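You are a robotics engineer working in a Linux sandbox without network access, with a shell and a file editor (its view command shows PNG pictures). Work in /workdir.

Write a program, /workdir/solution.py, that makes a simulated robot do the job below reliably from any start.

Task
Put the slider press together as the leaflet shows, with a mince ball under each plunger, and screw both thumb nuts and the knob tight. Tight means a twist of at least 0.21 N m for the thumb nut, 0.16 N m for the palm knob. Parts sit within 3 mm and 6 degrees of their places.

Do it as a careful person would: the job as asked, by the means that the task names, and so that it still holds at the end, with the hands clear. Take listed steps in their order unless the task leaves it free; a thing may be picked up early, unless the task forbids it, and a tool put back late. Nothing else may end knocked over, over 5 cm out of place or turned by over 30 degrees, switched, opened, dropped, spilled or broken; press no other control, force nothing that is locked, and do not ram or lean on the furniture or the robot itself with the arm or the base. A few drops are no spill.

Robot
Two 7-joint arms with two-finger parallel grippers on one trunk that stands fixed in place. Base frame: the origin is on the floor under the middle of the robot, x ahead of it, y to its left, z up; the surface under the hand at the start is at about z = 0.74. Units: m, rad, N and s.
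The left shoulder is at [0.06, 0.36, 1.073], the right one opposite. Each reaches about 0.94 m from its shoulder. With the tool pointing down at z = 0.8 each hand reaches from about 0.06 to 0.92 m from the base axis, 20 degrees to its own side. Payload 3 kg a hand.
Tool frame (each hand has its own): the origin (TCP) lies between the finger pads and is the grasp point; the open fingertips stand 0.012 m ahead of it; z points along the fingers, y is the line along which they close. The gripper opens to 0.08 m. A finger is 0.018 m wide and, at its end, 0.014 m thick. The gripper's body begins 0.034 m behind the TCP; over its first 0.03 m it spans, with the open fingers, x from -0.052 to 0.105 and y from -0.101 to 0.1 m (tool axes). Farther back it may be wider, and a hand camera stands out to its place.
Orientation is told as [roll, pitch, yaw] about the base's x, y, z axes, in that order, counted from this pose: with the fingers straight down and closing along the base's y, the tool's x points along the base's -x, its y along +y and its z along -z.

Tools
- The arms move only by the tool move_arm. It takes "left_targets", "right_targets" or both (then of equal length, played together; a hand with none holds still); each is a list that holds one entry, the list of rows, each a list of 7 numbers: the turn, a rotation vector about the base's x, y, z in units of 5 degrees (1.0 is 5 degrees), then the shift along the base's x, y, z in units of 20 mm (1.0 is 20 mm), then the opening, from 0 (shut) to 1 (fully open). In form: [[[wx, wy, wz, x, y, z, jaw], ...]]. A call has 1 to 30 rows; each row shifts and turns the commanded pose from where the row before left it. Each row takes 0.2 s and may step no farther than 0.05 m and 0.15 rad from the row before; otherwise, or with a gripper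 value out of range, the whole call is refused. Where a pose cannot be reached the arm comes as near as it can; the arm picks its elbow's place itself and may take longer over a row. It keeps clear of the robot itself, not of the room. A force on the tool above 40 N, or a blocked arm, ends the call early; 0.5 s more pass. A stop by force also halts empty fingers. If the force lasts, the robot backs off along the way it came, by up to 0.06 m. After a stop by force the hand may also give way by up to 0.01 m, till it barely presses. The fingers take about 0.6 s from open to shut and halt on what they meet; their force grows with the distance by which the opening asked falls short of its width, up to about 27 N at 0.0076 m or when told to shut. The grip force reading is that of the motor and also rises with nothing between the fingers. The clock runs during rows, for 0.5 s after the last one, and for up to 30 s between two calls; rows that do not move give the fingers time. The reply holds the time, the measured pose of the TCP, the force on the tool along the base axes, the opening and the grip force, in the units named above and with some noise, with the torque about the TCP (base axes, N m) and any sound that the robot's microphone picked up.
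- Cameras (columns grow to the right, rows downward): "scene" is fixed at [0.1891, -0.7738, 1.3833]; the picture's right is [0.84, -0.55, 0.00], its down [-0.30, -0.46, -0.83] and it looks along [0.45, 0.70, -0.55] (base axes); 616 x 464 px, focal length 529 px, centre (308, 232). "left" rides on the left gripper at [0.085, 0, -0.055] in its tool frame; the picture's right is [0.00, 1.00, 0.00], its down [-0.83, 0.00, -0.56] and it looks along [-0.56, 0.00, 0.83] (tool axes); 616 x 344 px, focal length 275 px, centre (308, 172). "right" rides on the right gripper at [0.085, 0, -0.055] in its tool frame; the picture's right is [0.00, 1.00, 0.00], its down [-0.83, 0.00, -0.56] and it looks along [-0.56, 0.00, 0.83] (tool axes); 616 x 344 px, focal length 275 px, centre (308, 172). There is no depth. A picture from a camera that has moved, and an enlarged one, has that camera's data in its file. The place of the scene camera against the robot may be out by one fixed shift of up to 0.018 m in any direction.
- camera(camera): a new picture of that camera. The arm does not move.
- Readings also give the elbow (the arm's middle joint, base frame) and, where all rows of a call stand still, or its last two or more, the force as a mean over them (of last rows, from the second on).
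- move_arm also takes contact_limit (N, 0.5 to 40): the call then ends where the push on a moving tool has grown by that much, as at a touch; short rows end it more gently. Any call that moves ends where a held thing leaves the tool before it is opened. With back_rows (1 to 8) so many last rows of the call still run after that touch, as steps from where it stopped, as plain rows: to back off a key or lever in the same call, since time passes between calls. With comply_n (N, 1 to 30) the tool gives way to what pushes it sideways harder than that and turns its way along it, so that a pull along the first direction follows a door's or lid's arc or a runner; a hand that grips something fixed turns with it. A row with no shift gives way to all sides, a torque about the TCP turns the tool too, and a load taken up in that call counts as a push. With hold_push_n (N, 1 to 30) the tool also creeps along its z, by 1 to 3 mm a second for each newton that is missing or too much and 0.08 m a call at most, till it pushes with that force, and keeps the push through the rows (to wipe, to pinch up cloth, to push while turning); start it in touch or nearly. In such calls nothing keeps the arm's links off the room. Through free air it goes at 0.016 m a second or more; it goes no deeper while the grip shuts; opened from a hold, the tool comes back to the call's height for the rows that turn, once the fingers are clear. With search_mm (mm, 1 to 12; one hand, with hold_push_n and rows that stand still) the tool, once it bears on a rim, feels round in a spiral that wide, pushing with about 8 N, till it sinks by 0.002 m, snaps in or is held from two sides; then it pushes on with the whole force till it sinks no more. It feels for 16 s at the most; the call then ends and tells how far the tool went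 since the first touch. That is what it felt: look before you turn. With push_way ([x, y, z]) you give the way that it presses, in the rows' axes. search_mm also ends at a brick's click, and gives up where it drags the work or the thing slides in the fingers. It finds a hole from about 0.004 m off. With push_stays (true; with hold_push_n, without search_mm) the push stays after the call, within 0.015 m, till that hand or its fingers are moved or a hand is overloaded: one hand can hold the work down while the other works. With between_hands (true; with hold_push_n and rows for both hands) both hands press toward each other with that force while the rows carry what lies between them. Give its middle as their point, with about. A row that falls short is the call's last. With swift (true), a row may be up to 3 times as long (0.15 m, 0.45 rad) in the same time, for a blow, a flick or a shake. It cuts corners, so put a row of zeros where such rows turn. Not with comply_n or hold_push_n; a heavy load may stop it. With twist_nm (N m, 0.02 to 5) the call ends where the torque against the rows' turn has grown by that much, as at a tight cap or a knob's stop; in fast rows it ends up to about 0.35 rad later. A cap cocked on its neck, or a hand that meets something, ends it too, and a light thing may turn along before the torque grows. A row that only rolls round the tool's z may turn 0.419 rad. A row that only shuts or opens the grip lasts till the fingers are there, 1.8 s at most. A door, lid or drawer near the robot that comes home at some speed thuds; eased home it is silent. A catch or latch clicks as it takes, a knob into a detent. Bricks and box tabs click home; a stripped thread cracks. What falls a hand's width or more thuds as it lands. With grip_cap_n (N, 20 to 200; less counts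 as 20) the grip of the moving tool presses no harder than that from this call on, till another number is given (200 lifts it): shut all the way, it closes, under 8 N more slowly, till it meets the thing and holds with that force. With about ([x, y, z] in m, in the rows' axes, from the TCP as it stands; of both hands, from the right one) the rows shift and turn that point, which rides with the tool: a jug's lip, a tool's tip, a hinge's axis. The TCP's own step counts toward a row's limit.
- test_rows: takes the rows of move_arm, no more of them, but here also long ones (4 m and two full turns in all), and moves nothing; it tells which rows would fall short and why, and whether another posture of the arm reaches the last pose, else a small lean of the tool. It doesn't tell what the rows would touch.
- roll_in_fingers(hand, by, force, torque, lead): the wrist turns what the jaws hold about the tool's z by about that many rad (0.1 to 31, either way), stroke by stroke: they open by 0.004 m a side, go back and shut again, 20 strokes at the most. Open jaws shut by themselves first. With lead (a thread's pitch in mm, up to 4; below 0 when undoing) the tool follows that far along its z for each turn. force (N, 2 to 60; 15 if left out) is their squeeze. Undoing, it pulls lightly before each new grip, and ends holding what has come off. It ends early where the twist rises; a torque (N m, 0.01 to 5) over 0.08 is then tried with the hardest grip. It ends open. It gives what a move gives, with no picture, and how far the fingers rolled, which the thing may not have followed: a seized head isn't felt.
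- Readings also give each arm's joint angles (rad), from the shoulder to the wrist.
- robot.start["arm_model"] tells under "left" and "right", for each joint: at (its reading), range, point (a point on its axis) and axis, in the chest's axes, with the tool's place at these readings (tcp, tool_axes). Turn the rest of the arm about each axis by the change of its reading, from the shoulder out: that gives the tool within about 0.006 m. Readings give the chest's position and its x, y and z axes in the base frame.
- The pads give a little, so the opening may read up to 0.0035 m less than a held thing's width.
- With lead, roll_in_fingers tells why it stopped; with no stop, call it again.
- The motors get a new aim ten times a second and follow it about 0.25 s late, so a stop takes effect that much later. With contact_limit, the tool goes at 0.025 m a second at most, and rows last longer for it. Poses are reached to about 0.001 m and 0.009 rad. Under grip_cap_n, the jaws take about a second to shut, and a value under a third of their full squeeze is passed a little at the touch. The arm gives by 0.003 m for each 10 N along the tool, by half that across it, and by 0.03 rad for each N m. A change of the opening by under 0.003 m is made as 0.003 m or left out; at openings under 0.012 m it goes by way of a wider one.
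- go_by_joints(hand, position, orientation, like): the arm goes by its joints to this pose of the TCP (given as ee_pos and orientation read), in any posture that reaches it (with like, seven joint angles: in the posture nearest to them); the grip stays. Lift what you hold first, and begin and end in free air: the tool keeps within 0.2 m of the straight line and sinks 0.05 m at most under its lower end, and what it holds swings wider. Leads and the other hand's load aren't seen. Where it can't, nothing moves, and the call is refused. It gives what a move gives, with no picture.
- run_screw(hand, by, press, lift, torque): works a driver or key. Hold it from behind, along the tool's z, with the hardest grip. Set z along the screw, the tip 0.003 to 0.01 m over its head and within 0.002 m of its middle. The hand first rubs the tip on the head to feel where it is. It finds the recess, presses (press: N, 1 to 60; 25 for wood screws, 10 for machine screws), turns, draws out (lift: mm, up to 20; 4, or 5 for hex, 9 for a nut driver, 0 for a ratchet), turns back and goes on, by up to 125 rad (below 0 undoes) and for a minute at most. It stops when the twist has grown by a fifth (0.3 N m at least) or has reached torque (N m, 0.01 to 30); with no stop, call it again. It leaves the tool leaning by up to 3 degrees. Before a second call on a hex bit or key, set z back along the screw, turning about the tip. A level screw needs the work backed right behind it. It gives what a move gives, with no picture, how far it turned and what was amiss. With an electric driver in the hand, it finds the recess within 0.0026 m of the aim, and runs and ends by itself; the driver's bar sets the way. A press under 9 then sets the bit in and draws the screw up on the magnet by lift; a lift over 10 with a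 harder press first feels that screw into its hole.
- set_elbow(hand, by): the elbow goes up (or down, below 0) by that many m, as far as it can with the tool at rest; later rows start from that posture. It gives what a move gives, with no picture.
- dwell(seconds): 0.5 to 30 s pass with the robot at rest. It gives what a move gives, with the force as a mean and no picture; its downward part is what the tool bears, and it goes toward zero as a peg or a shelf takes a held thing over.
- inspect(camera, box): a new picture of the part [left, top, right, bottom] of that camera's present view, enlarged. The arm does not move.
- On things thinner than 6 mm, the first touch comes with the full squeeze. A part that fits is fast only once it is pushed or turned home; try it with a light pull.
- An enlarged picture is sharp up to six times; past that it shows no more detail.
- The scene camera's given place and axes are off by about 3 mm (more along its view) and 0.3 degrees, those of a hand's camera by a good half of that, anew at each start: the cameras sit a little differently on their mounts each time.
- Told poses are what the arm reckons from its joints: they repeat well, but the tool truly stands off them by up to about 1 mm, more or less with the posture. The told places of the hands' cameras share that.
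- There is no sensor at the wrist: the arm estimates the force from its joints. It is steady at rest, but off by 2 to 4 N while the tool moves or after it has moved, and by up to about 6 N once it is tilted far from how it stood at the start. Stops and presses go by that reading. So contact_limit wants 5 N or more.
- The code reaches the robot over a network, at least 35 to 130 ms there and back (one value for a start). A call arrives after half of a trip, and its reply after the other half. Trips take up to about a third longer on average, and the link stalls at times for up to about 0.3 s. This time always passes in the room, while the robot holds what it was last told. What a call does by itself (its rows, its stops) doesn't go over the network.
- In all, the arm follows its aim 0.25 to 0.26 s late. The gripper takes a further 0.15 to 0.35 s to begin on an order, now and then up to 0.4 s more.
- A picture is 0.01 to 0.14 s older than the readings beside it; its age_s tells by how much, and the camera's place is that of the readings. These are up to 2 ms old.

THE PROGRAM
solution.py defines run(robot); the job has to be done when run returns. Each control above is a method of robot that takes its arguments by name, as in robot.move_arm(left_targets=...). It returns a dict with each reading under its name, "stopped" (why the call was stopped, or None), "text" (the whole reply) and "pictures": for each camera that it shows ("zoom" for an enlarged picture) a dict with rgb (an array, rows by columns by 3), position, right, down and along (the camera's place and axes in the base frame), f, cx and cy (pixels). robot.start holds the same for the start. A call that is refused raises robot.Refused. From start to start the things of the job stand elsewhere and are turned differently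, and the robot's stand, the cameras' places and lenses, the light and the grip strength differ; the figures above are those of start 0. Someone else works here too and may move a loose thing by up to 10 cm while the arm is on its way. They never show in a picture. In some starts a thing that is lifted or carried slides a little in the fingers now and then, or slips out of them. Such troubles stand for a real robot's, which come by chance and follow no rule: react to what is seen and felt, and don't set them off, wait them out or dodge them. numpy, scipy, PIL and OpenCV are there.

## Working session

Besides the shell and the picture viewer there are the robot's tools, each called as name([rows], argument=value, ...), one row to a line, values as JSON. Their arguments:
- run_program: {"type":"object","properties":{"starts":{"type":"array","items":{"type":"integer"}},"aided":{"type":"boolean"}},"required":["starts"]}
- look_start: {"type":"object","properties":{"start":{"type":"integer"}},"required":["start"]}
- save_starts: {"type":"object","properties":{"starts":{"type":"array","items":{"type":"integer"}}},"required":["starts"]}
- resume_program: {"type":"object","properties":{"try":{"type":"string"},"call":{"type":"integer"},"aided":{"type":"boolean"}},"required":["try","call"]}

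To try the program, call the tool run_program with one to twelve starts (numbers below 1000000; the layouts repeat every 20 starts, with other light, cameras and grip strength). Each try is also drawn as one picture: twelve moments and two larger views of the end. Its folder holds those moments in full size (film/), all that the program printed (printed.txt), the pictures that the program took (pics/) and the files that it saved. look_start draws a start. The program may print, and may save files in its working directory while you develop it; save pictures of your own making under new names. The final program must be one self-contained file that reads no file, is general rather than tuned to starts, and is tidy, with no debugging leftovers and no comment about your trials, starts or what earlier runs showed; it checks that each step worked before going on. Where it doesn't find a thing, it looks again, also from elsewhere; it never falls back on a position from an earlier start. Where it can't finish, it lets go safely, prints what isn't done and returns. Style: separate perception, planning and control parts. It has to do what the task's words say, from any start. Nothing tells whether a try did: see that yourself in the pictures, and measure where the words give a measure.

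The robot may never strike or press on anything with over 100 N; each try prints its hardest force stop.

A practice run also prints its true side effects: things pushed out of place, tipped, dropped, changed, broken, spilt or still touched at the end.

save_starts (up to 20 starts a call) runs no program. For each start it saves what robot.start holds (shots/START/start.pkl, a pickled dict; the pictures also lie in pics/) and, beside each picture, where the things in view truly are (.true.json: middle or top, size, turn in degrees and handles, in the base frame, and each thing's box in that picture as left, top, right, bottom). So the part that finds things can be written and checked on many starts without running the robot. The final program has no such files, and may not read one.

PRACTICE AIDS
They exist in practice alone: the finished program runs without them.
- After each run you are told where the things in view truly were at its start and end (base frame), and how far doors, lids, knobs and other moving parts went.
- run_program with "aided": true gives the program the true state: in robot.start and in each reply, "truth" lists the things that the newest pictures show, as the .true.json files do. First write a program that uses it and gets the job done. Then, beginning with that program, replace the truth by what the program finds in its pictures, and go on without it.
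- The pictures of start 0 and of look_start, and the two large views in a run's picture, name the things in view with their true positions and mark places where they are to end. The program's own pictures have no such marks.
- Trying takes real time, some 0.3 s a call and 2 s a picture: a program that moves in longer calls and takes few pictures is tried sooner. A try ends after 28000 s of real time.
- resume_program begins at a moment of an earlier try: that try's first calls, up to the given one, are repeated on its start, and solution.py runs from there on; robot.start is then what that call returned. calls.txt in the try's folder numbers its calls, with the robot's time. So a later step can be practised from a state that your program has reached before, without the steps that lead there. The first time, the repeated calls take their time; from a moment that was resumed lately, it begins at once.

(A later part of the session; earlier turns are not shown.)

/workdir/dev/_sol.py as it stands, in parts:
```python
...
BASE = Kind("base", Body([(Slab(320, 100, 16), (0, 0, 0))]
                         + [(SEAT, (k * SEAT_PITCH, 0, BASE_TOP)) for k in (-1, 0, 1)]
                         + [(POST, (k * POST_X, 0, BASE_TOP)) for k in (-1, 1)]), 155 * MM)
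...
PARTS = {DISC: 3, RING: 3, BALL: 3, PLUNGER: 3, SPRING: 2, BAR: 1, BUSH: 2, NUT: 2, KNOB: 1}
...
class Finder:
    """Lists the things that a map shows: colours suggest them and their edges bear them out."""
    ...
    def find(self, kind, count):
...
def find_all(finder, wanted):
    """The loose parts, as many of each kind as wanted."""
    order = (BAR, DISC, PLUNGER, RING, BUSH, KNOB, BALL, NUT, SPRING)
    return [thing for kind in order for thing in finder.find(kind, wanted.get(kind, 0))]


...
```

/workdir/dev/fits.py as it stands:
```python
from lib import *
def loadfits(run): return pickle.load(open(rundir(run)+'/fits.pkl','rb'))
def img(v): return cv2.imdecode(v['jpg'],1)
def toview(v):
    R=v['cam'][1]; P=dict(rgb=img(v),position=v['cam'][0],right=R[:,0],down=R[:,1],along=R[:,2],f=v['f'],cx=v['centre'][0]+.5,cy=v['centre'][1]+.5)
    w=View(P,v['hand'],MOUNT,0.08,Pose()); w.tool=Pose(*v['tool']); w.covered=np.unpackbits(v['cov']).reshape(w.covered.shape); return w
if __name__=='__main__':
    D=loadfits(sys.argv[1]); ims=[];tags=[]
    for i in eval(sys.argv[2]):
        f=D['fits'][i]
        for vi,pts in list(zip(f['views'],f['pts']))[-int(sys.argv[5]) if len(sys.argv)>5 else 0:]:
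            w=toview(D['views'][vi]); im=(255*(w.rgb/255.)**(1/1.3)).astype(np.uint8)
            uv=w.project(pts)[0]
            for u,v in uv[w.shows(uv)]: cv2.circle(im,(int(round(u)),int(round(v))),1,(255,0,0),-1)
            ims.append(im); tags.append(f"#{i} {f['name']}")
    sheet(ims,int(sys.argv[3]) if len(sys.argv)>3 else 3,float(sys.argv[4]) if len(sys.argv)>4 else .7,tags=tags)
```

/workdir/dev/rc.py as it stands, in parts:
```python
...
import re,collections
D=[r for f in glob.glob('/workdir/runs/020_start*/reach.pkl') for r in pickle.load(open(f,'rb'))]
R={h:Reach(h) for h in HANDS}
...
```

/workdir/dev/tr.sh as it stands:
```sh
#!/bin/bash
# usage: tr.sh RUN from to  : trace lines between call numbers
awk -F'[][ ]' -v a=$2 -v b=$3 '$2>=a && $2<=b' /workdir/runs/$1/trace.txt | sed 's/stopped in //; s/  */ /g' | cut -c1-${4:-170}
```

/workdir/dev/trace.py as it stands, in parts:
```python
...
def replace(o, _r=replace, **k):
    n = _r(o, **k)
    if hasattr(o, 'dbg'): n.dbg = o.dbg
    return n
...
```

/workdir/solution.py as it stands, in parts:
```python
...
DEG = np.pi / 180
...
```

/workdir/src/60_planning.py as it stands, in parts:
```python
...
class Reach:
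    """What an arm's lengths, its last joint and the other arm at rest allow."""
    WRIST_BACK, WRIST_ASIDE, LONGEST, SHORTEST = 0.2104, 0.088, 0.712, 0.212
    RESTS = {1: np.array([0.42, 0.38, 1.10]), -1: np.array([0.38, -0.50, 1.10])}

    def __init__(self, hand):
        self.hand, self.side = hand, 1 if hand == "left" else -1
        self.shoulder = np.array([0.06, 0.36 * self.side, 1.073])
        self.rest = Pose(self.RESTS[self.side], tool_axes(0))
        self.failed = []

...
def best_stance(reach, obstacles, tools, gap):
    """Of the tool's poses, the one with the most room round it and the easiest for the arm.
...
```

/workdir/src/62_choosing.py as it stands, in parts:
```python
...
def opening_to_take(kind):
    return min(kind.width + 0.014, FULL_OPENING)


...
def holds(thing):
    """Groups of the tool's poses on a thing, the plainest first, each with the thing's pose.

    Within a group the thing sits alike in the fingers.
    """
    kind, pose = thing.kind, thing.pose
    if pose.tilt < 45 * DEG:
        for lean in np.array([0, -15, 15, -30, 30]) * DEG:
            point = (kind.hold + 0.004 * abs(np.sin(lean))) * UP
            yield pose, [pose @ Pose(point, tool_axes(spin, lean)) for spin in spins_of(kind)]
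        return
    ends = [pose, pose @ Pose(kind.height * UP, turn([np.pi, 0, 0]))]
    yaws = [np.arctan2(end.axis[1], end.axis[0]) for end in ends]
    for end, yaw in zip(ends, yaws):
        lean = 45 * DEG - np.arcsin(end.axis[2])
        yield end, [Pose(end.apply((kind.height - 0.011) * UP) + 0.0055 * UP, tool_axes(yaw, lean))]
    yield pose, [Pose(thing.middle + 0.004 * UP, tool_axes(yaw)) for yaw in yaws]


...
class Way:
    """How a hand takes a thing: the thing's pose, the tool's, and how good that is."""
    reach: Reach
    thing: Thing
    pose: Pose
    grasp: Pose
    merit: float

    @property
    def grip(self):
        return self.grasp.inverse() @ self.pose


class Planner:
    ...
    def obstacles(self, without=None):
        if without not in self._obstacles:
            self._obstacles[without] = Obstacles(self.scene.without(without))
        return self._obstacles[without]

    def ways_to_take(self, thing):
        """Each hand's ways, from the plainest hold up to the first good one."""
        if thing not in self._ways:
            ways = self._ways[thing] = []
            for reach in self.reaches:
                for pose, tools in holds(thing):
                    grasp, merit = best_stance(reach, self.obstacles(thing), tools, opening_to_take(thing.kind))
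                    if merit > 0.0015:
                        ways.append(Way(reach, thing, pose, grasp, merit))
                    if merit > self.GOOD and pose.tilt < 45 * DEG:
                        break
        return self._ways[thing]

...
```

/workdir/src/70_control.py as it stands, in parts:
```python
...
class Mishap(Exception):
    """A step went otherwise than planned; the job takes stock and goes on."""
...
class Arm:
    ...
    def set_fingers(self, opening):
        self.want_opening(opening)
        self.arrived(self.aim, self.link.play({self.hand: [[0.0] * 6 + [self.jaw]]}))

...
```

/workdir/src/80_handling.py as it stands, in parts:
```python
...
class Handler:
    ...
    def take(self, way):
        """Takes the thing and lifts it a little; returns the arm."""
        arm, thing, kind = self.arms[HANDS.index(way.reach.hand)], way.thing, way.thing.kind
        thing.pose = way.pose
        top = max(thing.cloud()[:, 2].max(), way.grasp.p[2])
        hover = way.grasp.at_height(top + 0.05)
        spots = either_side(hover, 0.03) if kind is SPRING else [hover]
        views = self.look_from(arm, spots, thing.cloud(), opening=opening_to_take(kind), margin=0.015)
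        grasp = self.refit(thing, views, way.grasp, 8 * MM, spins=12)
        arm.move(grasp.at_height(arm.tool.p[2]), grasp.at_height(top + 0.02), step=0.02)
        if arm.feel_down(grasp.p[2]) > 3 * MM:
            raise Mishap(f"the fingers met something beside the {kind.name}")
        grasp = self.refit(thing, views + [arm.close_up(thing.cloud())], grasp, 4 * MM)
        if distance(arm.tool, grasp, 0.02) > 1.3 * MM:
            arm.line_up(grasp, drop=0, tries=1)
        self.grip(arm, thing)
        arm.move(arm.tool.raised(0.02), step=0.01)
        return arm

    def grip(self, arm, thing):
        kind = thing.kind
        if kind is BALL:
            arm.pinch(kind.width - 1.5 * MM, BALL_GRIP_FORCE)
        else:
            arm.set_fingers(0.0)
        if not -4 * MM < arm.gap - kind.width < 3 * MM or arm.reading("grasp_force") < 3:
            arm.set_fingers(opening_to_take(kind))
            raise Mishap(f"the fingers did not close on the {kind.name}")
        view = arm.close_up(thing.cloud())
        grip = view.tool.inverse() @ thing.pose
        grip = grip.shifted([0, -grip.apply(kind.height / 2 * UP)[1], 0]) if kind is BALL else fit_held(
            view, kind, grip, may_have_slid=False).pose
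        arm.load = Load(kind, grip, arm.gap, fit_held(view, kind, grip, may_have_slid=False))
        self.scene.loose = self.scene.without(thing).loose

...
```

```bash
cd /workdir; cat > dev/ed.py <<'EOF'
def sub(path, old, new, n=1):
    path='/workdir/'+path; s=open(path).read(); assert s.count(old)>=1, (path, old); open(path,'w').write(s.replace(old,new,n))
def cut(path, start, end, new=''):
    path='/workdir/'+path; s=open(path).read(); a=s.index(start); b=s.index(end,a) if end else len(s); open(path,'w').write(s[:a]+new+s[b:])
C='src/70_control.py'; H='src/80_handling.py'; M='src/58_measuring.py'; P='src/60_planning.py'; CH='src/62_choosing.py'; J='src/90_job.py'; F='src/55_finding.py'; L='src/75_looking.py'; K='src/30_parts.py'
EOF
cd dev; python3 - <<'EOF'
from ed import *
sub(P,'0.712, 0.212','0.712, 0.204')
sub(CH,'np.array([0, -15, 15, -30, 30]) * DEG','np.array([0, -15, 15, -30, 30, 45]) * DEG')
sub(CH,'''    grasp: Pose
    merit: float
''','''    grasp: Pose
    opening: float
    merit: float
''')
sub(CH,'''                    grasp, merit = best_stance(reach, self.obstacles(thing), tools, opening_to_take(thing.kind))
                    if merit > 0.0015:
                        ways.append(Way(reach, thing, pose, grasp, merit))
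''','''                    for opening in (opening_to_take(thing.kind), thing.kind.width + 0.006):
                        grasp, merit = best_stance(reach, self.obstacles(thing), tools, opening)
                        merit = min(merit, opening - thing.kind.width - 0.003)
                        if merit > 0.0015:
                            ways.append(Way(reach, thing, pose, grasp, opening, merit))
                            break
''')
sub(H,'opening=opening_to_take(kind), margin=0.015)','opening=way.opening, margin=0.015)')
sub(H,'        self.grip(arm, thing)\n','        self.grip(arm, thing, way.opening)\n')
sub(H,'    def grip(self, arm, thing):','    def grip(self, arm, thing, opening):')
sub(H,'''            arm.set_fingers(opening_to_take(kind))
            raise Mishap(f"the fingers did not close''','''            arm.set_fingers(opening)
            raise Mishap(f"the fingers did not close''')
EOF
python3 pl2.py 12:14 12:13 12:15 11:12; cd ..; sed -i "s/_wrap(Arm, 'keep_elbow_up'.*/_wrap(Arm, 'twist_down', None, lambda r, a, *x, **k: T('    twist short%.1f' % (r \/ MM)))/" dev/trace.py; dev/build.sh; python3 -c "import ast;ast.parse(open('solution.py').read())"
```

```text
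12:14 [ 0.4582 -0.1228  0.74  ] disR disL disR [RESCUE press bar l [ 0.37 -0.1 ]->[ 0.61 -0.07] tilt0] rinL rinL rinR balR(5,3.4)^15 balR balR(11,0.9)^30 pluL^15 pluL pluR sprR sprR barR busR(8,2.5)^30 busR(11,2.0) nutR nutR knoL t38/3.5
12:13 [ 0.6441 -0.0608  0.74  ] disL disR disL [RESCUE press bar l [ 0.52 -0.04]->[0.51 0.03] tilt0] rinL rinR rinL balR balR balR pluL pluL pluL sprR sprR barR busR(8,2.0) busL(11,2.0) nutR nutR knoR t21/1.9
12:15 [ 0.5706 -0.007   0.74  ] disL disL disL [RESCUE press bar l [ 0.48 -0.03]->[0.47 0.21] tilt0] rinL rinL rinL balR balR balR pluL pluL pluL sprL sprR barL busL(11,2.0) busR(11,2.0) nutR nutR knoL t38/2.8
11:12 [ 0.5658 -0.056   0.74  ] disL disL disL [RESCUE press bar l [ 0.47 -0.05]->[0.67 0.19] tilt0] rinL rinL rinR balR balR balR pluL pluL pluL sprR sprR barL busL(11,2.0) busR(11,2.0) nutL nutR knoR t16/2.1
2118 solution.py
```

run_program(starts=[4,5,6,7,8,9,10,11,16,17,18,19], aided=true)

```text
start 4: the program ran to its end; ended at 1500 s after 704 calls; force stops 0; side effects: none; picture: runs/021_start4/film.png
truly, at the start (base frame, m): press base middle [0.637, -0.138, 0.817], turned -85.0 degrees; lifter disc middle [0.742, 0.182, 0.746], turned 122.0 degrees; mould ring middle [0.773, -0.09, 0.773], turned -7.0 degrees; mince ball middle [0.78, -0.318, 0.76], turned -17.0 degrees; plunger middle [0.518, 0.34, 0.761], turned -165.0 degrees; lifter disc middle [0.755, 0.061, 0.746], turned -148.0 degrees; mould ring middle [0.404, 0.186, 0.773], turned -173.0 degrees; mince ball middle [0.784, -0.53, 0.76], turned -96.0 degrees; plunger middle [0.682, 0.274, 0.761], turned 163.0 degrees; lifter disc middle [0.556, 0.153, 0.746], turned -129.0 degrees; mould ring middle [0.764, 0.322, 0.773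], turned 86.0 degrees; mince ball middle [0.62, -0.606, 0.76], turned -165.0 degrees; plunger middle [0.443, 0.001, 0.761], turned 105.0 degrees; press bar middle [0.525, -0.13, 0.753], turned -93.0 degrees; press spring middle [0.874, -0.406, 0.789], turned -139.0 degrees; guide bush middle [0.396, -0.265, 0.75], turned 177.0 degrees
truly, at the end (base frame, m): press base middle [0.636, -0.139, 0.817], turned -85.0 degrees; mould ring middle [0.643, -0.219, 0.791], turned 36.0 degrees; plunger middle [0.637, -0.139, 0.831], turned 155.0 degrees; mould ring middle [0.637, -0.139, 0.791], turned 177.0 degrees; plunger middle [0.63, -0.058, 0.831], turned 116.0 degrees; mould ring middle [0.629, -0.058, 0.791], turned 31.0 degrees; plunger middle [0.643, -0.219, 0.831], turned 126.0 degrees; press bar middle [0.637, -0.138, 0.869], turned -85.0 degrees; press spring middle [0.624, -0.004, 0.807], turned -105.0 degrees; guide bush middle [0.648, -0.273, 0.868], turned 169.0 degrees; press spring middle [0.646, -0.273, 0.807], turned 42.0 degrees; guide bush middle [0.624, -0.004, 0.868], turned -87.0 degrees; thumb nut middle [0.648, -0.273, 0.887], turned 146.0 degrees; thumb nut middle [0.624, -0.004, 0.887], turned -176.0 degrees; palm knob middle [0.637, -0.138, 0.892], turned -179.0 degrees; mince plate middle [0.565, -0.45, 0.747], turned 90.0 degrees
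Looking again: the fingers did not close on the mince ball.
Looking again: the right arm did not get where it was sent.
Looking again: there is no room to fit the guide bush.
Looking again: the guide bush is not where it was.
The press is put together.

start 5: the program ran to its end; ended at 1392 s after 623 calls; force stops 0; side effects: none; picture: runs/021_start5/film.png
truly, at the start (base frame, m): press base middle [0.604, -0.053, 0.817], turned -90.0 degrees; lifter disc middle [0.37, 0.288, 0.746], turned 87.0 degrees; mould ring middle [0.56, 0.182, 0.773], turned -42.0 degrees; mince ball middle [0.505, -0.419, 0.765], turned 4.0 degrees; plunger middle [0.799, 0.282, 0.761], turned -13.0 degrees; lifter disc middle [0.427, 0.393, 0.746], turned 156.0 degrees; mould ring middle [0.715, 0.064, 0.773], turned 150.0 degrees; mince ball middle [0.754, -0.407, 0.76], turned -103.0 degrees; plunger middle [0.578, 0.335, 0.761], turned -28.0 degrees; lifter disc middle [0.463, 0.249, 0.746], turned 166.0 degrees; mould ring middle [0.769, 0.378, 0.773], turned -29.0 degrees; mince ball middle [0.582, -0.294, 0.76], turned 89.0 degrees; plunger middle [0.363, 0.202, 0.761], turned 10.0 degrees; press bar middle [0.466, -0.051, 0.753], turned -96.0 degrees; press spring middle [0.831, -0.372, 0.789], turned 162.0 degrees; guide bush middle [0.682, 0.205, 0.75], turned -30.0 degrees
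truly, at the end (base frame, m): press base middle [0.604, -0.053, 0.817], turned -90.0 degrees; mould ring middle [0.604, -0.052, 0.791], turned -56.0 degrees; plunger middle [0.603, -0.053, 0.831], turned -43.0 degrees; lifter disc middle [0.604, -0.052, 0.764], turned 111.0 degrees; mould ring middle [0.604, -0.133, 0.791], turned 180.0 degrees; plunger middle [0.604, 0.028, 0.831], turned -88.0 degrees; lifter disc middle [0.604, -0.133, 0.764], turned 159.0 degrees; mould ring middle [0.604, 0.028, 0.791], turned -89.0 degrees; plunger middle [0.603, -0.133, 0.831], turned -13.0 degrees; press bar middle [0.604, -0.052, 0.869], turned -90.0 degrees; press spring middle [0.606, 0.084, 0.807], turned -153.0 degrees; guide bush middle [0.604, 0.082, 0.868], turned -38.0 degrees; press spring middle [0.603, -0.19, 0.807], turned -119.0 degrees; guide bush middle [0.604, -0.188, 0.868], turned -132.0 degrees; thumb nut middle [0.604, 0.082, 0.887], turned -72.0 degrees; thumb nut middle [0.604, -0.188, 0.887], turned -10.0 degrees
Looking again: the lifter disc is not where it was.
The press is put together.

start 6: the program did not end by itself; ended at 60 s after 43 calls; force stops 0; side effects: none; picture: runs/021_start6/film.png
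truly, at the start (base frame, m): press base middle [0.572, 0.041, 0.817], turned -89.0 degrees; lifter disc middle [0.745, 0.125, 0.746], turned 139.0 degrees; mould ring middle [0.751, 0.275, 0.773], turned -40.0 degrees; mince ball middle [0.532, -0.335, 0.765], turned 154.0 degrees; plunger middle [0.556, 0.37, 0.761], turned -177.0 degrees; lifter disc middle [0.474, 0.277, 0.746], turned -157.0 degrees; mould ring middle [0.55, 0.481, 0.773], turned 19.0 degrees; mince ball middle [0.361, -0.115, 0.76], turned 93.0 degrees; plunger middle [0.365, 0.312, 0.761], turned -64.0 degrees; lifter disc middle [0.445, 0.423, 0.746], turned 25.0 degrees; mould ring middle [0.533, 0.568, 0.773], turned -8.0 degrees; mince ball middle [0.689, -0.003, 0.76], turned 125.0 degrees; plunger middle [0.646, 0.439, 0.761], turned 102.0 degrees; press bar middle [0.476, 0.029, 0.753], turned -92.0 degrees; press spring middle [0.689, -0.083, 0.789], turned -42.0 degrees; guide bush middle [0.361, 0.208, 0.75], turned -122.0 degrees
truly, at the end (base frame, m): press base middle [0.572, 0.041, 0.817], turned -89.0 degrees; lifter disc middle [0.745, 0.125, 0.746], turned 139.0 degrees; mould ring middle [0.751, 0.275, 0.773], turned -40.0 degrees; mince ball middle [0.532, -0.335, 0.765], turned 154.0 degrees; plunger middle [0.556, 0.37, 0.761], turned -177.0 degrees; lifter disc middle [0.474, 0.277, 0.746], turned -157.0 degrees; mould ring middle [0.55, 0.481, 0.773], turned 19.0 degrees; mince ball middle [0.361, -0.115, 0.76], turned 93.0 degrees; plunger middle [0.365, 0.312, 0.761], turned -64.0 degrees; lifter disc middle [0.445, 0.423, 0.746], turned 25.0 degrees; mince ball middle [0.689, -0.003, 0.76], turned 125.0 degrees; plunger middle [0.646, 0.439, 0.761], turned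 102.0 degrees; press bar middle [0.476, 0.029, 0.753], turned -92.0 degrees; press spring middle [0.689, -0.083, 0.789], turned -42.0 degrees; guide bush middle [0.361, 0.208, 0.75], turned -122.0 degrees; press spring middle [0.817, -0.211, 0.789], turned 88.0 degrees

start 7: the program did not end by itself; ended at 62 s after 43 calls; force stops 0; side effects: none; picture: runs/021_start7/film.png
truly, at the start (base frame, m): press base middle [0.583, -0.074, 0.817], turned -97.0 degrees; lifter disc middle [0.436, 0.179, 0.746], turned -136.0 degrees; mould ring middle [0.744, 0.139, 0.773], turned -165.0 degrees; mince ball middle [0.684, -0.462, 0.76], turned -44.0 degrees; plunger middle [0.369, -0.083, 0.761], turned -176.0 degrees; lifter disc middle [0.623, 0.193, 0.746], turned -3.0 degrees; mould ring middle [0.748, -0.062, 0.773], turned -77.0 degrees; mince ball middle [0.468, -0.382, 0.765], turned -132.0 degrees; plunger middle [0.385, 0.288, 0.761], turned 81.0 degrees; lifter disc middle [0.467, 0.368, 0.746], turned 152.0 degrees; mould ring middle [0.603, 0.283, 0.773], turned 20.0 degrees; mince ball middle [0.375, -0.322, 0.76], turned 174.0 degrees; plunger middle [0.577, 0.437, 0.761], turned -5.0 degrees; press bar middle [0.472, -0.057, 0.753], turned -90.0 degrees; press spring middle [0.584, -0.354, 0.763], turned -91.0 degrees; guide bush middle [0.372, 0.006, 0.75], turned 25.0 degrees
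truly, at the end (base frame, m): press base middle [0.583, -0.074, 0.817], turned -97.0 degrees; lifter disc middle [0.436, 0.179, 0.746], turned -136.0 degrees; mould ring middle [0.744, 0.139, 0.773], turned -165.0 degrees; mince ball middle [0.684, -0.462, 0.76], turned -44.0 degrees; plunger middle [0.369, -0.083, 0.761], turned -176.0 degrees; lifter disc middle [0.623, 0.193, 0.746], turned -3.0 degrees; mould ring middle [0.748, -0.062, 0.773], turned -77.0 degrees; mince ball middle [0.468, -0.382, 0.765], turned -132.0 degrees; plunger middle [0.385, 0.288, 0.761], turned 81.0 degrees; lifter disc middle [0.467, 0.368, 0.746], turned 152.0 degrees; mould ring middle [0.603, 0.283, 0.773], turned 20.0 degrees; mince ball middle [0.375, -0.322, 0.76], turned 174.0 degrees; plunger middle [0.577, 0.437, 0.761], turned -5.0 degrees; press bar middle [0.472, -0.057, 0.753], turned -90.0 degrees; press spring middle [0.584, -0.354, 0.763], turned -91.0 degrees; guide bush middle [0.372, 0.006, 0.75], turned 25.0 degrees

start 8: the program ran to its end; ended at 1122 s after 812 calls; force stops 0; side effects: none; picture: runs/021_start8/film.png
truly, at the start (base frame, m): press base middle [0.582, -0.114, 0.817], turned -88.0 degrees; lifter disc middle [0.586, 0.277, 0.746], turned 119.0 degrees; mould ring middle [0.693, 0.091, 0.773], turned -102.0 degrees; mince ball middle [0.477, -0.411, 0.765], turned 176.0 degrees; plunger middle [0.378, 0.103, 0.761], turned 126.0 degrees; lifter disc middle [0.499, 0.396, 0.746], turned -165.0 degrees; mould ring middle [0.72, 0.184, 0.773], turned 121.0 degrees; mince ball middle [0.748, -0.246, 0.76], turned 58.0 degrees; plunger middle [0.604, 0.155, 0.761], turned 82.0 degrees; lifter disc middle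 [0.398, 0.238, 0.746], turned 27.0 degrees; mould ring middle [0.492, 0.116, 0.773], turned 76.0 degrees; mince ball middle [0.355, -0.373, 0.76], turned 92.0 degrees; plunger middle [0.766, 0.324, 0.761], turned -131.0 degrees; press bar middle [0.443, -0.124, 0.753], turned 83.0 degrees; press spring middle [0.73, -0.366, 0.789], turned 2.0 degrees; guide bush middle [0.379, 0.375, 0.75], turned 16.0 degrees
truly, at the end (base frame, m): press base middle [0.582, -0.114, 0.817], turned -88.0 degrees; mould ring middle [0.586, -0.194, 0.791], turned -78.0 degrees; plunger middle [0.587, -0.193, 0.831], turned 136.0 degrees; mould ring middle [0.58, -0.034, 0.791], turned 108.0 degrees; plunger middle [0.582, -0.113, 0.831], turned 61.0 degrees; mould ring middle [0.581, -0.113, 0.791], turned 55.0 degrees; plunger middle [0.58, -0.035, 0.831], turned 170.0 degrees; press bar middle [0.581, -0.114, 0.869], turned 92.0 degrees; press spring middle [0.59, -0.249, 0.807], turned 13.0 degrees; guide bush middle [0.577, 0.021, 0.869], turned -12.0 degrees; press spring middle [0.577, 0.021, 0.807], turned 72.0 degrees; guide bush middle [0.59, -0.329, 0.75], turned 167.0 degrees; thumb nut middle [0.713, -0.02, 0.748], turned -86.0 degrees; thumb nut middle [0.357, 0.015, 0.748], turned -161.0 degrees; palm knob middle [0.359, -0.278, 0.761], turned 123.0 degrees; mince plate middle [0.489, -0.432, 0.747], turned 92.0 degrees
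Looking again: the right arm did not get where it was sent.
Looking again: the guide bush does not go into its place.
Looking again: the guide bush does not go into its place.
Looking again: the guide bush does not go into its place.
Looking again: there is no room to fit the guide bush.
Looking again: there is no room to fit the guide bush.
Not fitted: 1 x guide bush, 2 x thumb nut, 1 x palm knob

start 9: the program ran to its end; ended at 1332 s after 578 calls; force stops 0; side effects: none; picture: runs/021_start9/film.png
truly, at the start (base frame, m): press base middle [0.521, -0.036, 0.817], turned -86.0 degrees; lifter disc middle [0.4, 0.175, 0.746], turned 85.0 degrees; mould ring middle [0.663, 0.043, 0.773], turned 7.0 degrees; mince ball middle [0.41, -0.425, 0.765], turned -142.0 degrees; plunger middle [0.459, 0.36, 0.761], turned -107.0 degrees; lifter disc middle [0.336, 0.411, 0.746], turned 6.0 degrees; mould ring middle [0.538, 0.305, 0.773], turned -2.0 degrees; mince ball middle [0.738, -0.431, 0.76], turned -94.0 degrees; plunger middle [0.682, 0.136, 0.761], turned -123.0 degrees; lifter disc middle [0.31, 0.18, 0.746], turned 120.0 degrees; mould ring middle [0.666, 0.314, 0.773], turned -139.0 degrees; mince ball middle [0.362, -0.284, 0.76], turned 39.0 degrees; plunger middle [0.31, 0.291, 0.761], turned -103.0 degrees; press bar middle [0.404, -0.047, 0.753], turned -87.0 degrees; press spring middle [0.711, -0.281, 0.789], turned 32.0 degrees; guide bush middle [0.311, -0.193, 0.75], turned -26.0 degrees
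truly, at the end (base frame, m): press base middle [0.52, -0.036, 0.817], turned -86.0 degrees; mould ring middle [0.526, -0.116, 0.791], turned 33.0 degrees; plunger middle [0.526, -0.116, 0.831], turned 17.0 degrees; mould ring middle [0.519, -0.036, 0.791], turned -36.0 degrees; plunger middle [0.52, -0.036, 0.831], turned -141.0 degrees; mould ring middle [0.513, 0.043, 0.791], turned 172.0 degrees; plunger middle [0.513, 0.043, 0.831], turned 134.0 degrees; press bar middle [0.52, -0.036, 0.869], turned -86.0 degrees; press spring middle [0.53, -0.172, 0.807], turned 49.0 degrees; guide bush middle [0.529, -0.171, 0.868], turned -37.0 degrees; thumb nut middle [0.51, 0.098, 0.887], turned -19.0 degrees; thumb nut middle [0.53, -0.171, 0.887], turned -41.0 degrees; palm knob middle [0.52, -0.036, 0.892], turned 120.0 degrees; mince plate middle [0.456, -0.379, 0.747], turned 103.0 degrees
The press is put together.

start 10: the program ran to its end; ended at 99 s after 53 calls; force stops 0; side effects: none; picture: runs/021_start10/film.png
truly, at the start (base frame, m): press base middle [0.49, -0.126, 0.817], turned -93.0 degrees; lifter disc middle [0.244, 0.13, 0.746], turned -89.0 degrees; mould ring middle [0.602, -0.062, 0.773], turned -14.0 degrees; mince ball middle [0.29, -0.106, 0.76], turned 10.0 degrees; plunger middle [0.509, 0.115, 0.761], turned -43.0 degrees; lifter disc middle [0.461, 0.438, 0.746], turned 55.0 degrees; mould ring middle [0.601, 0.166, 0.773], turned 70.0 degrees; mince ball middle [0.282, -0.387, 0.76], turned 178.0 degrees; plunger middle [0.381, 0.273, 0.761], turned -65.0 degrees; lifter disc middle [0.277, 0.273, 0.746], turned 138.0 degrees; mould ring middle [0.588, 0.323, 0.773], turned 173.0 degrees; mince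 ball middle [0.652, -0.364, 0.76], turned 154.0 degrees; plunger middle [0.461, 0.243, 0.761], turned 80.0 degrees; press bar middle [0.361, -0.115, 0.753], turned -90.0 degrees; press spring middle [0.583, -0.275, 0.789], turned -76.0 degrees; guide bush middle [0.319, 0.151, 0.75], turned 9.0 degrees
truly, at the end (base frame, m): press base middle [0.49, -0.126, 0.817], turned -93.0 degrees; lifter disc middle [0.244, 0.13, 0.746], turned -89.0 degrees; mould ring middle [0.602, -0.062, 0.773], turned -14.0 degrees; mince ball middle [0.29, -0.106, 0.76], turned 10.0 degrees; plunger middle [0.509, 0.115, 0.761], turned -43.0 degrees; lifter disc middle [0.461, 0.438, 0.746], turned 55.0 degrees; mould ring middle [0.601, 0.166, 0.773], turned 70.0 degrees; mince ball middle [0.282, -0.387, 0.76], turned 178.0 degrees; plunger middle [0.381, 0.273, 0.761], turned -65.0 degrees; lifter disc middle [0.277, 0.273, 0.746], turned 138.0 degrees; mould ring middle [0.588, 0.323, 0.773], turned 173.0 degrees; mince ball middle [0.652, -0.364, 0.76], turned 154.0 degrees; plunger middle [0.461, 0.243, 0.761], turned 80.0 degrees; press bar middle [0.361, -0.115, 0.753], turned -90.0 degrees; press spring middle [0.583, -0.275, 0.789], turned -76.0 degrees; guide bush middle [0.319, 0.151, 0.75], turned 9.0 degrees
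Looking again: the left arm did not get where it was sent.
Looking again: the left arm did not get where it was sent.
Looking again: the left arm did not get where it was sent.
Looking again: the left arm did not get where it was sent.
Looking again: the left arm did not get where it was sent.
The hands are not at rest: the left arm did not get where it was sent.
Not fitted: 3 x lifter disc, 3 x mould ring, 3 x mince ball, 3 x plunger, 2 x spring, 1 x press bar, 2 x guide bush, 2 x thumb nut, 1 x palm knob

start 11: the program ran to its end; ended at 447 s after 306 calls; force stops 0; side effects: none; picture: runs/021_start11/film.png
truly, at the start (base frame, m): press base middle [0.528, -0.1, 0.817], turned 90.0 degrees; lifter disc middle [0.39, 0.161, 0.746], turned -50.0 degrees; mould ring middle [0.667, 0.089, 0.773], turned 109.0 degrees; mince ball middle [0.477, -0.383, 0.765], turned -4.0 degrees; plunger middle [0.299, 0.159, 0.761], turned -16.0 degrees; lifter disc middle [0.396, 0.302, 0.746], turned -172.0 degrees; mould ring middle [0.482, 0.126, 0.773], turned 90.0 degrees; mince ball middle [0.317, -0.42, 0.76], turned 119.0 degrees; plunger middle [0.326, 0.383, 0.761], turned -34.0 degrees; lifter disc middle [0.681, 0.408, 0.746], turned -33.0 degrees; mould ring middle [0.491, 0.319, 0.773], turned 71.0 degrees; mince ball middle [0.679, -0.501, 0.76], turned -110.0 degrees; plunger middle [0.564, 0.225, 0.761], turned 157.0 degrees; press bar middle [0.433, -0.123, 0.753], turned -90.0 degrees; press spring middle [0.694, -0.348, 0.789], turned 142.0 degrees; guide bush middle [0.375, -0.006, 0.75], turned 1.0 degrees
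truly, at the end (base frame, m): press base middle [0.528, -0.1, 0.817], turned 90.0 degrees; lifter disc middle [0.528, -0.1, 0.764], turned -72.0 degrees; mould ring middle [0.528, -0.1, 0.791], turned 102.0 degrees; mince ball middle [0.477, -0.383, 0.765], turned -4.0 degrees; plunger middle [0.299, 0.159, 0.761], turned -16.0 degrees; lifter disc middle [0.528, -0.02, 0.764], turned 151.0 degrees; mould ring middle [0.588, 0.142, 0.77], turned 109.0 degrees; mince ball middle [0.317, -0.42, 0.76], turned 119.0 degrees; plunger middle [0.326, 0.383, 0.761], turned -34.0 degrees; lifter disc middle [0.528, -0.18, 0.764], turned -100.0 degrees; mould ring middle [0.528, -0.02, 0.791], turned 19.0 degrees; mince ball middle [0.679, -0.501, 0.76], turned -110.0 degrees; plunger middle [0.564, 0.225, 0.761], turned 157.0 degrees; press bar middle [0.409, 0.189, 0.753], turned -90.0 degrees; press spring middle [0.694, -0.348, 0.789], turned 142.0 degrees; guide bush middle [0.375, -0.006, 0.75], turned 1.0 degrees
Looking again: the left arm did not get where it was sent.
Looking again: no mould ring was found.
Looking again: no mould ring was found.
Looking again: no mould ring was found.
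Looking again: no mould ring was found.
Looking again: no mould ring was found.
Not fitted: 1 x mould ring, 3 x mince ball, 3 x plunger, 2 x spring, 1 x press bar, 2 x guide bush, 2 x thumb nut, 1 x palm knob

start 16: the program ran to its end; ended at 135 s after 76 calls; force stops 0; side effects: none; picture: runs/021_start16/film.png
truly, at the start (base frame, m): press base middle [0.474, -0.13, 0.817], turned -86.0 degrees; lifter disc middle [0.262, 0.092, 0.746], turned -91.0 degrees; mould ring middle [0.6, 0.016, 0.773], turned 127.0 degrees; mince ball middle [0.445, -0.59, 0.76], turned 21.0 degrees; plunger middle [0.566, 0.213, 0.761], turned 125.0 degrees; lifter disc middle [0.533, 0.114, 0.746], turned 12.0 degrees; mould ring middle [0.45, 0.169, 0.773], turned 86.0 degrees; mince ball middle [0.358, -0.475, 0.765], turned 96.0 degrees; plunger middle [0.402, 0.088, 0.761], turned -96.0 degrees; lifter disc middle [0.383, 0.347, 0.746], turned -106.0 degrees; mould ring middle [0.698, 0.251, 0.773], turned 110.0 degrees; mince ball middle [0.229, -0.399, 0.76], turned -54.0 degrees; plunger middle [0.513, 0.328, 0.761], turned -20.0 degrees; press bar middle [0.372, -0.164, 0.753], turned -89.0 degrees; press spring middle [0.55, -0.559, 0.789], turned -52.0 degrees; guide bush middle [0.365, 0.234, 0.75], turned 26.0 degrees
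truly, at the end (base frame, m): press base middle [0.474, -0.13, 0.817], turned -86.0 degrees; lifter disc middle [0.262, 0.092, 0.746], turned -91.0 degrees; mould ring middle [0.6, 0.016, 0.773], turned 127.0 degrees; mince ball middle [0.445, -0.59, 0.76], turned 21.0 degrees; plunger middle [0.566, 0.213, 0.761], turned 125.0 degrees; lifter disc middle [0.474, -0.13, 0.764], turned 150.0 degrees; mould ring middle [0.45, 0.169, 0.773], turned 86.0 degrees; mince ball middle [0.358, -0.475, 0.765], turned 96.0 degrees; plunger middle [0.402, 0.088, 0.761], turned -96.0 degrees; lifter disc middle [0.383, 0.347, 0.746], turned -106.0 degrees; mould ring middle [0.698, 0.251, 0.773], turned 110.0 degrees; mince ball middle [0.229, -0.399, 0.76], turned -54.0 degrees; plunger middle [0.513, 0.328, 0.761], turned -20.0 degrees; press bar middle [0.372, -0.164, 0.753], turned -89.0 degrees; press spring middle [0.55, -0.559, 0.789], turned -52.0 degrees; guide bush middle [0.365, 0.234, 0.75], turned 26.0 degrees
Looking again: the left arm did not get where it was sent.
Looking again: the left arm did not get where it was sent.
Looking again: the left arm did not get where it was sent.
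Looking again: the left arm did not get where it was sent.
Looking again: the left arm did not get where it was sent.
The hands are not at rest: the left arm did not get where it was sent.
Not fitted: 2 x lifter disc, 3 x mould ring, 3 x mince ball, 3 x plunger, 2 x spring, 1 x press bar, 2 x guide bush, 2 x thumb nut, 1 x palm knob

start 17: the program ran to its end; ended at 1689 s after 915 calls; force stops 1, the hardest at 56 N; side effects: none; picture: runs/021_start17/film.png
truly, at the start (base frame, m): press base middle [0.458, -0.022, 0.817], turned -90.0 degrees; lifter disc middle [0.252, 0.369, 0.746], turned -74.0 degrees; mould ring middle [0.557, 0.239, 0.773], turned -114.0 degrees; mince ball middle [0.257, -0.126, 0.76], turned 130.0 degrees; plunger middle [0.678, 0.389, 0.761], turned -175.0 degrees; lifter disc middle [0.433, 0.523, 0.746], turned -57.0 degrees; mould ring middle [0.452, 0.305, 0.773], turned 3.0 degrees; mince ball middle [0.631, -0.11, 0.76], turned -71.0 degrees; plunger middle [0.37, 0.394, 0.761], turned 78.0 degrees; lifter disc middle [0.516, 0.445, 0.746], turned 78.0 degrees; mould ring middle [0.54, 0.329, 0.773], turned 177.0 degrees; mince ball middle [0.476, -0.276, 0.765], turned -113.0 degrees; plunger middle [0.244, 0.252, 0.761], turned -169.0 degrees; press bar middle [0.342, 0.08, 0.753], turned -99.0 degrees; press spring middle [0.56, -0.153, 0.789], turned 14.0 degrees; guide bush middle [0.422, 0.194, 0.75], turned -51.0 degrees
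truly, at the end (base frame, m): press base middle [0.431, 0.023, 0.817], turned -80.0 degrees; mould ring middle [0.444, -0.055, 0.791], turned 31.0 degrees; plunger middle [0.431, 0.024, 0.831], turned 133.0 degrees; mould ring middle [0.418, 0.102, 0.791], turned -41.0 degrees; plunger middle [0.418, 0.102, 0.831], turned 21.0 degrees; mould ring middle [0.431, 0.023, 0.791], turned 169.0 degrees; plunger middle [0.445, -0.055, 0.831], turned -31.0 degrees; press bar middle [0.43, 0.022, 0.869], turned -81.0 degrees; press spring middle [0.409, 0.157, 0.807], turned 50.0 degrees; guide bush middle [0.408, 0.156, 0.868], turned -90.0 degrees; press spring middle [0.454, -0.11, 0.807], turned 142.0 degrees; guide bush middle [0.453, -0.11, 0.868], turned 73.0 degrees; thumb nut middle [0.454, -0.11, 0.887], turned 41.0 degrees; thumb nut middle [0.409, 0.156, 0.887], turned 96.0 degrees; palm knob middle [0.43, 0.022, 0.899], turned 138.0 degrees; mince plate middle [0.422, -0.313, 0.747], turned 93.0 degrees
Looking again: the plunger is not where it was.
Looking again: the guide bush does not go into its place.
Looking again: the guide bush does not go into its place.
Looking again: the right arm did not get where it was sent.
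Looking again: the base was not found.
Looking again: the base was not found.
Looking again: the base was not found.
Looking again: the base was not found.
Not fitted: 1 x palm knob

start 18: the program ran to its end; ended at 742 s after 537 calls; force stops 0; side effects: none; picture: runs/021_start18/film.png
truly, at the start (base frame, m): press base middle [0.612, -0.063, 0.817], turned 93.0 degrees; lifter disc middle [0.35, -0.099, 0.746], turned 53.0 degrees; mould ring middle [0.28, 0.126, 0.773], turned -100.0 degrees; mince ball middle [0.499, -0.148, 0.76], turned -126.0 degrees; plunger middle [0.384, 0.141, 0.761], turned -142.0 degrees; lifter disc middle [0.662, 0.153, 0.746], turned 69.0 degrees; mould ring middle [0.402, 0.254, 0.773], turned 77.0 degrees; mince ball middle [0.474, -0.363, 0.765], turned -69.0 degrees; plunger middle [0.528, 0.212, 0.761], turned 172.0 degrees; lifter disc middle [0.332, 0.353, 0.746], turned -6.0 degrees; mould ring middle [0.756, 0.299, 0.773], turned -130.0 degrees; mince ball middle [0.452, -0.541, 0.76], turned -133.0 degrees; plunger middle [0.531, 0.365, 0.761], turned -73.0 degrees; press bar middle [0.426, -0.083, 0.753], turned -89.0 degrees; press spring middle [0.482, -0.217, 0.789], turned -152.0 degrees; guide bush middle [0.486, 0.045, 0.75], turned -24.0 degrees
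truly, at the end (base frame, m): press base middle [0.612, -0.063, 0.817], turned 93.0 degrees; mould ring middle [0.616, -0.143, 0.791], turned -106.0 degrees; plunger middle [0.617, -0.143, 0.831], turned -154.0 degrees; mould ring middle [0.607, 0.018, 0.791], turned 36.0 degrees; plunger middle [0.612, -0.063, 0.831], turned 152.0 degrees; mould ring middle [0.612, -0.063, 0.791], turned -157.0 degrees; plunger middle [0.607, 0.017, 0.831], turned -130.0 degrees; press bar middle [0.613, -0.062, 0.869], turned -88.0 degrees; press spring middle [0.604, 0.071, 0.807], turned -129.0 degrees; guide bush middle [0.406, 0.039, 0.752], turned -48.0 degrees; press spring middle [0.617, -0.198, 0.807], turned 8.0 degrees; guide bush middle [0.3, -0.019, 0.75], turned -157.0 degrees; thumb nut middle [0.533, 0.137, 0.748], turned 18.0 degrees; thumb nut middle [0.345, -0.239, 0.748], turned -92.0 degrees; palm knob middle [0.502, -0.073, 0.761], turned -122.0 degrees; mince plate middle [0.465, -0.4, 0.747], turned 90.0 degrees
Looking again: the left arm did not get where it was sent.
Looking again: the guide bush is not where it was.
Looking again: the guide bush is not where it was.
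Looking again: the guide bush is not where it was.
Looking again: the guide bush is not where it was.
Not fitted: 2 x guide bush, 2 x thumb nut, 1 x palm knob

start 19: the program ran to its end; ended at 1680 s after 817 calls; force stops 0; side effects: none; picture: runs/021_start19/film.png
truly, at the start (base frame, m): press base middle [0.543, -0.007, 0.817], turned -92.0 degrees; lifter disc middle [0.428, 0.223, 0.746], turned 9.0 degrees; mould ring middle [0.565, 0.224, 0.773], turned 103.0 degrees; mince ball middle [0.355, -0.421, 0.76], turned 110.0 degrees; plunger middle [0.312, 0.254, 0.761], turned -41.0 degrees; lifter disc middle [0.439, 0.529, 0.746], turned -58.0 degrees; mould ring middle [0.566, 0.366, 0.773], turned 24.0 degrees; mince ball middle [0.341, -0.158, 0.76], turned 170.0 degrees; plunger middle [0.687, 0.258, 0.761], turned -45.0 degrees; lifter disc middle [0.321, 0.41, 0.746], turned 172.0 degrees; mould ring middle [0.75, 0.407, 0.773], turned -10.0 degrees; mince ball middle [0.535, -0.295, 0.766], turned 86.0 degrees; plunger middle [0.652, 0.115, 0.761], turned 80.0 degrees; press bar middle [0.425, -0.016, 0.753], turned -90.0 degrees; press spring middle [0.794, -0.221, 0.789], turned -89.0 degrees; guide bush middle [0.406, 0.343, 0.75], turned 101.0 degrees
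truly, at the end (base frame, m): press base middle [0.542, -0.006, 0.817], turned -92.0 degrees; mould ring middle [0.545, 0.074, 0.791], turned 84.0 degrees; plunger middle [0.546, 0.074, 0.831], turned 174.0 degrees; mould ring middle [0.543, -0.007, 0.791], turned -15.0 degrees; plunger middle [0.539, -0.086, 0.831], turned -92.0 degrees; mould ring middle [0.54, -0.086, 0.791], turned -71.0 degrees; plunger middle [0.543, -0.008, 0.831], turned 168.0 degrees; press bar middle [0.542, -0.006, 0.869], turned -92.0 degrees; press spring middle [0.538, -0.142, 0.807], turned -81.0 degrees; guide bush middle [0.547, 0.128, 0.868], turned 79.0 degrees; press spring middle [0.545, 0.128, 0.807], turned 152.0 degrees; guide bush middle [0.538, -0.142, 0.869], turned -17.0 degrees; thumb nut middle [0.538, -0.142, 0.888], turned 120.0 degrees; thumb nut middle [0.547, 0.128, 0.887], turned 120.0 degrees; palm knob middle [0.312, -0.339, 0.761], turned 97.0 degrees; mince plate middle [0.465, -0.3, 0.747], turned 90.0 degrees
Looking again: the fingers did not close on the mince ball.
Looking again: the spring does not go into its place.
Looking again: the right arm did not get where it was sent.
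Looking again: the thumb nut did not come tight: None.
Looking again: no thumb nut was found.
Looking again: no thumb nut was found.
Looking again: no thumb nut was found.
Looking again: no thumb nut was found.
Looking again: no thumb nut was found.
Not fitted: 1 x thumb nut, 1 x palm knob
```

```bash
cd /workdir; for s in 6 7; do tail -3 runs/021_start$s/trace.txt | cut -c1-200; tail -5 runs/021_start$s/printed.txt| cut -c1-300; tail -2 runs/021_start$s/calls.txt; done; for s in 10 16; do dev/tr.sh 021_start$s 30 90 330 | grep -v fit# | tail -16 | head -9; done
```

```text
[11 10]     set_ r [ 334.2 -420.2  351.1] F [ 1.7  0.  -1.3] Tz-0.20 gap80.0 gf0 
[21 19]     set_ r [ 381.  -499.8  360.8] F [0.  0.1 1.8] Tz-0.09 gap80.0 gf0 
42 55.4 s inspect
43 60.0 s move_arm
[11 11]     set_ r [ 334.5 -419.6  350.5] F [-0.3  0.8 -0.6] Tz0.10 gap80.1 gf0 
[21 19]     set_ r [ 378.6 -501.   360.9] F [2.3 0.8 0.7] Tz0.02 gap80.1 gf0 
42 57.8 s inspect
43 61.7 s move_arm
[43 61] SURVEY base [ 488.7 -126. 740. ] 87.2 missing {} []
[43 61] TAKE disc left [278.1 271.4 740. ] yaw-22 lean15
[46 85] set_ l [278.2 273.6 68.4] F [-0.8 0.2 1.8] Tz0.03 gap67.1 gf0 
[48 87] SHORT left [-0.2 0.5 15.9] q [ 1.8 -0.1 -1.6 3. -0.4 0.4 0.3] left hand out of reach, approached as far as the arm can: row 4 (row 4: the arm would meet the robot's body; short by 0.015 m and 0.0 rad) | left joints allow a turn about the tool's z of: [0.0, -1.745] | head pan, tilt: [-0.059, 0.965]
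[48 87] MISHAP the left arm did not get where it was sent
[49 89] move l [307.3 296.7 120.1] F [-0.7 1.4 0.8] Tz0.11 gap67.1 gf0 row 6 (left hand): the arm was blocked (forearm on something outside)
[49 89] MISHAP the left arm did not get where it was sent
[50 91] move l [307.5 297.8 121.8] F [-1. 0.1 -0.3] Tz-0.03 gap67.1 gf0 row 4 (left hand): the arm was blocked
[50 91] MISHAP the left arm did not get where it was sent
[67 117] move l [ 473.3 -129.7 36.8] F [ 1.2 -0.4 2.7] Tz0.09 gap61.0 gf0 
[69 118] SEATED disc [-0.6 -0.6 -0.3] tilt0.2 true-[-1. 1.3 -0.1] tilt0
[69 118] TAKE disc left [383.3 345.5 740. ] yaw-0 lean0
[71 124] move l [391.7 289.8 193.3] F [1.2 0.7 0.3] Tz0.17 gap67.0 gf0 row 19 (left hand): the arm was blocked
[71 124] MISHAP the left arm did not get where it was sent
[72 127] move l [391.8 290.8 195.7] F [0.6 0.6 0. ] Tz0.25 gap67.0 gf0 row 4 (left hand): the arm was blocked
[72 127] MISHAP the left arm did not get where it was sent
[73 129] move l [395. 300.9 214. ] F [ 0.1 -0.3 0.5] Tz0.02 gap67.0 gf0 row 5 (left hand): the arm was blocked
[73 129] MISHAP the left arm did not get where it was sent
```

```bash
cd /workdir; nproc; free -m; cat /sys/fs/cgroup/memory.max /sys/fs/cgroup/memory.peak /sys/fs/cgroup/memory.events 2>/dev/null; ls -la --time-style=full-iso runs/021_start6 runs/021_start7 runs/021_start10 | cut -c24-120; df -h /workdir | tail -1; cd dev; /usr/bin/time -v python3 -c "
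from pl2 import *
import time
S=loadfits('21:9')['surveys'][0]; t=time.time()
F=Finder([toview(v) for v in S['views']]); b=F.find(BASE,1); T=find_all(F,PARTS); print(time.time()-t,len(T))
import resource; print(resource.getrusage(resource.RUSAGE_SELF).ru_maxrss/1024)" 2>&1 | head -3
```

```text
2
               total        used        free      shared  buff/cache   available
Mem:            3984         343        3495          13         374        3641
Swap:              0           0           0


nt    4096 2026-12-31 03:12:31.729216818 +0000 .
nt    4096 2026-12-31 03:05:30.053199032 +0000 ..
nt     957 1970-01-01 00:00:00.000000000 +0000 calls.txt
nt    4096 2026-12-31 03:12:31.421216805 +0000 film
nt 1370331 1970-01-01 00:00:00.000000000 +0000 film.png
nt 1148350 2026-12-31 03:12:24.803599030 +0000 fits.pkl
nt    4096 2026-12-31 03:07:41.882092359 +0000 pics
nt     512 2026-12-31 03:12:24.801216525 +0000 printed.txt
nt  100852 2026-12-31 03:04:42.155875679 +0000 solution.py
nt    1848 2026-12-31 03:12:24.801216525 +0000 trace.txt



nt    4096 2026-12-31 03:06:52.581202513 +0000 .
nt    4096 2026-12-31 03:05:30.053199032 +0000 ..
nt     766 1970-01-01 00:00:00.000000000 +0000 calls.txt
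nt    4096 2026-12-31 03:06:52.129202494 +0000 film
nt 1287772 1970-01-01 00:00:00.000000000 +0000 film.png
nt    4096 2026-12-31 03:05:51.380278632 +0000 pics
nt       0 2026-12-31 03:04:37.784785882 +0000 printed.txt
nt  100852 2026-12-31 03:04:37.482938566 +0000 solution.py
nt     161 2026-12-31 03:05:03.666330304 +0000 trace.txt



nt    4096 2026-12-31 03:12:20.989216365 +0000 .
nt    4096 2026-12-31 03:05:30.053199032 +0000 ..
nt     766 1970-01-01 00:00:00.000000000 +0000 calls.txt
nt    4096 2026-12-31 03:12:20.541216346 +0000 film
nt 1423398 1970-01-01 00:00:00.000000000 +0000 film.png
nt    4096 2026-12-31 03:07:32.431735359 +0000 pics
nt       0 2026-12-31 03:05:30.012898759 +0000 printed.txt
nt  100852 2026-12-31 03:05:29.708107031 +0000 solution.py
nt     159 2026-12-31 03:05:55.361578339 +0000 trace.txt
/dev/vda        252G  3.6G   78G   5% /
bash: line 279: /usr/bin/time: No such file or directory
```

```bash
cd /workdir/dev; dmesg 2>/dev/null | grep -i -E "killed process|out of memory" | tail -3 | cut -c1-200; python3 -c "
from pl2 import *
import time,resource
rss=lambda: resource.getrusage(resource.RUSAGE_SELF).ru_maxrss//1024
print(rss()); S=loadfits('21:9')['surveys'][0]; t=time.time(); V=[toview(v) for v in S['views']]; print(rss())
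F=Finder(V); print(rss(),time.time()-t); b=F.find(BASE,1); print(rss()); T=find_all(F,PARTS); print(time.time()-t,len(T),rss())
F=Finder(V);print(rss())
"
```

```text
82
99
364 3.260329246520996
364
11.80978512763977 20 395
504
```

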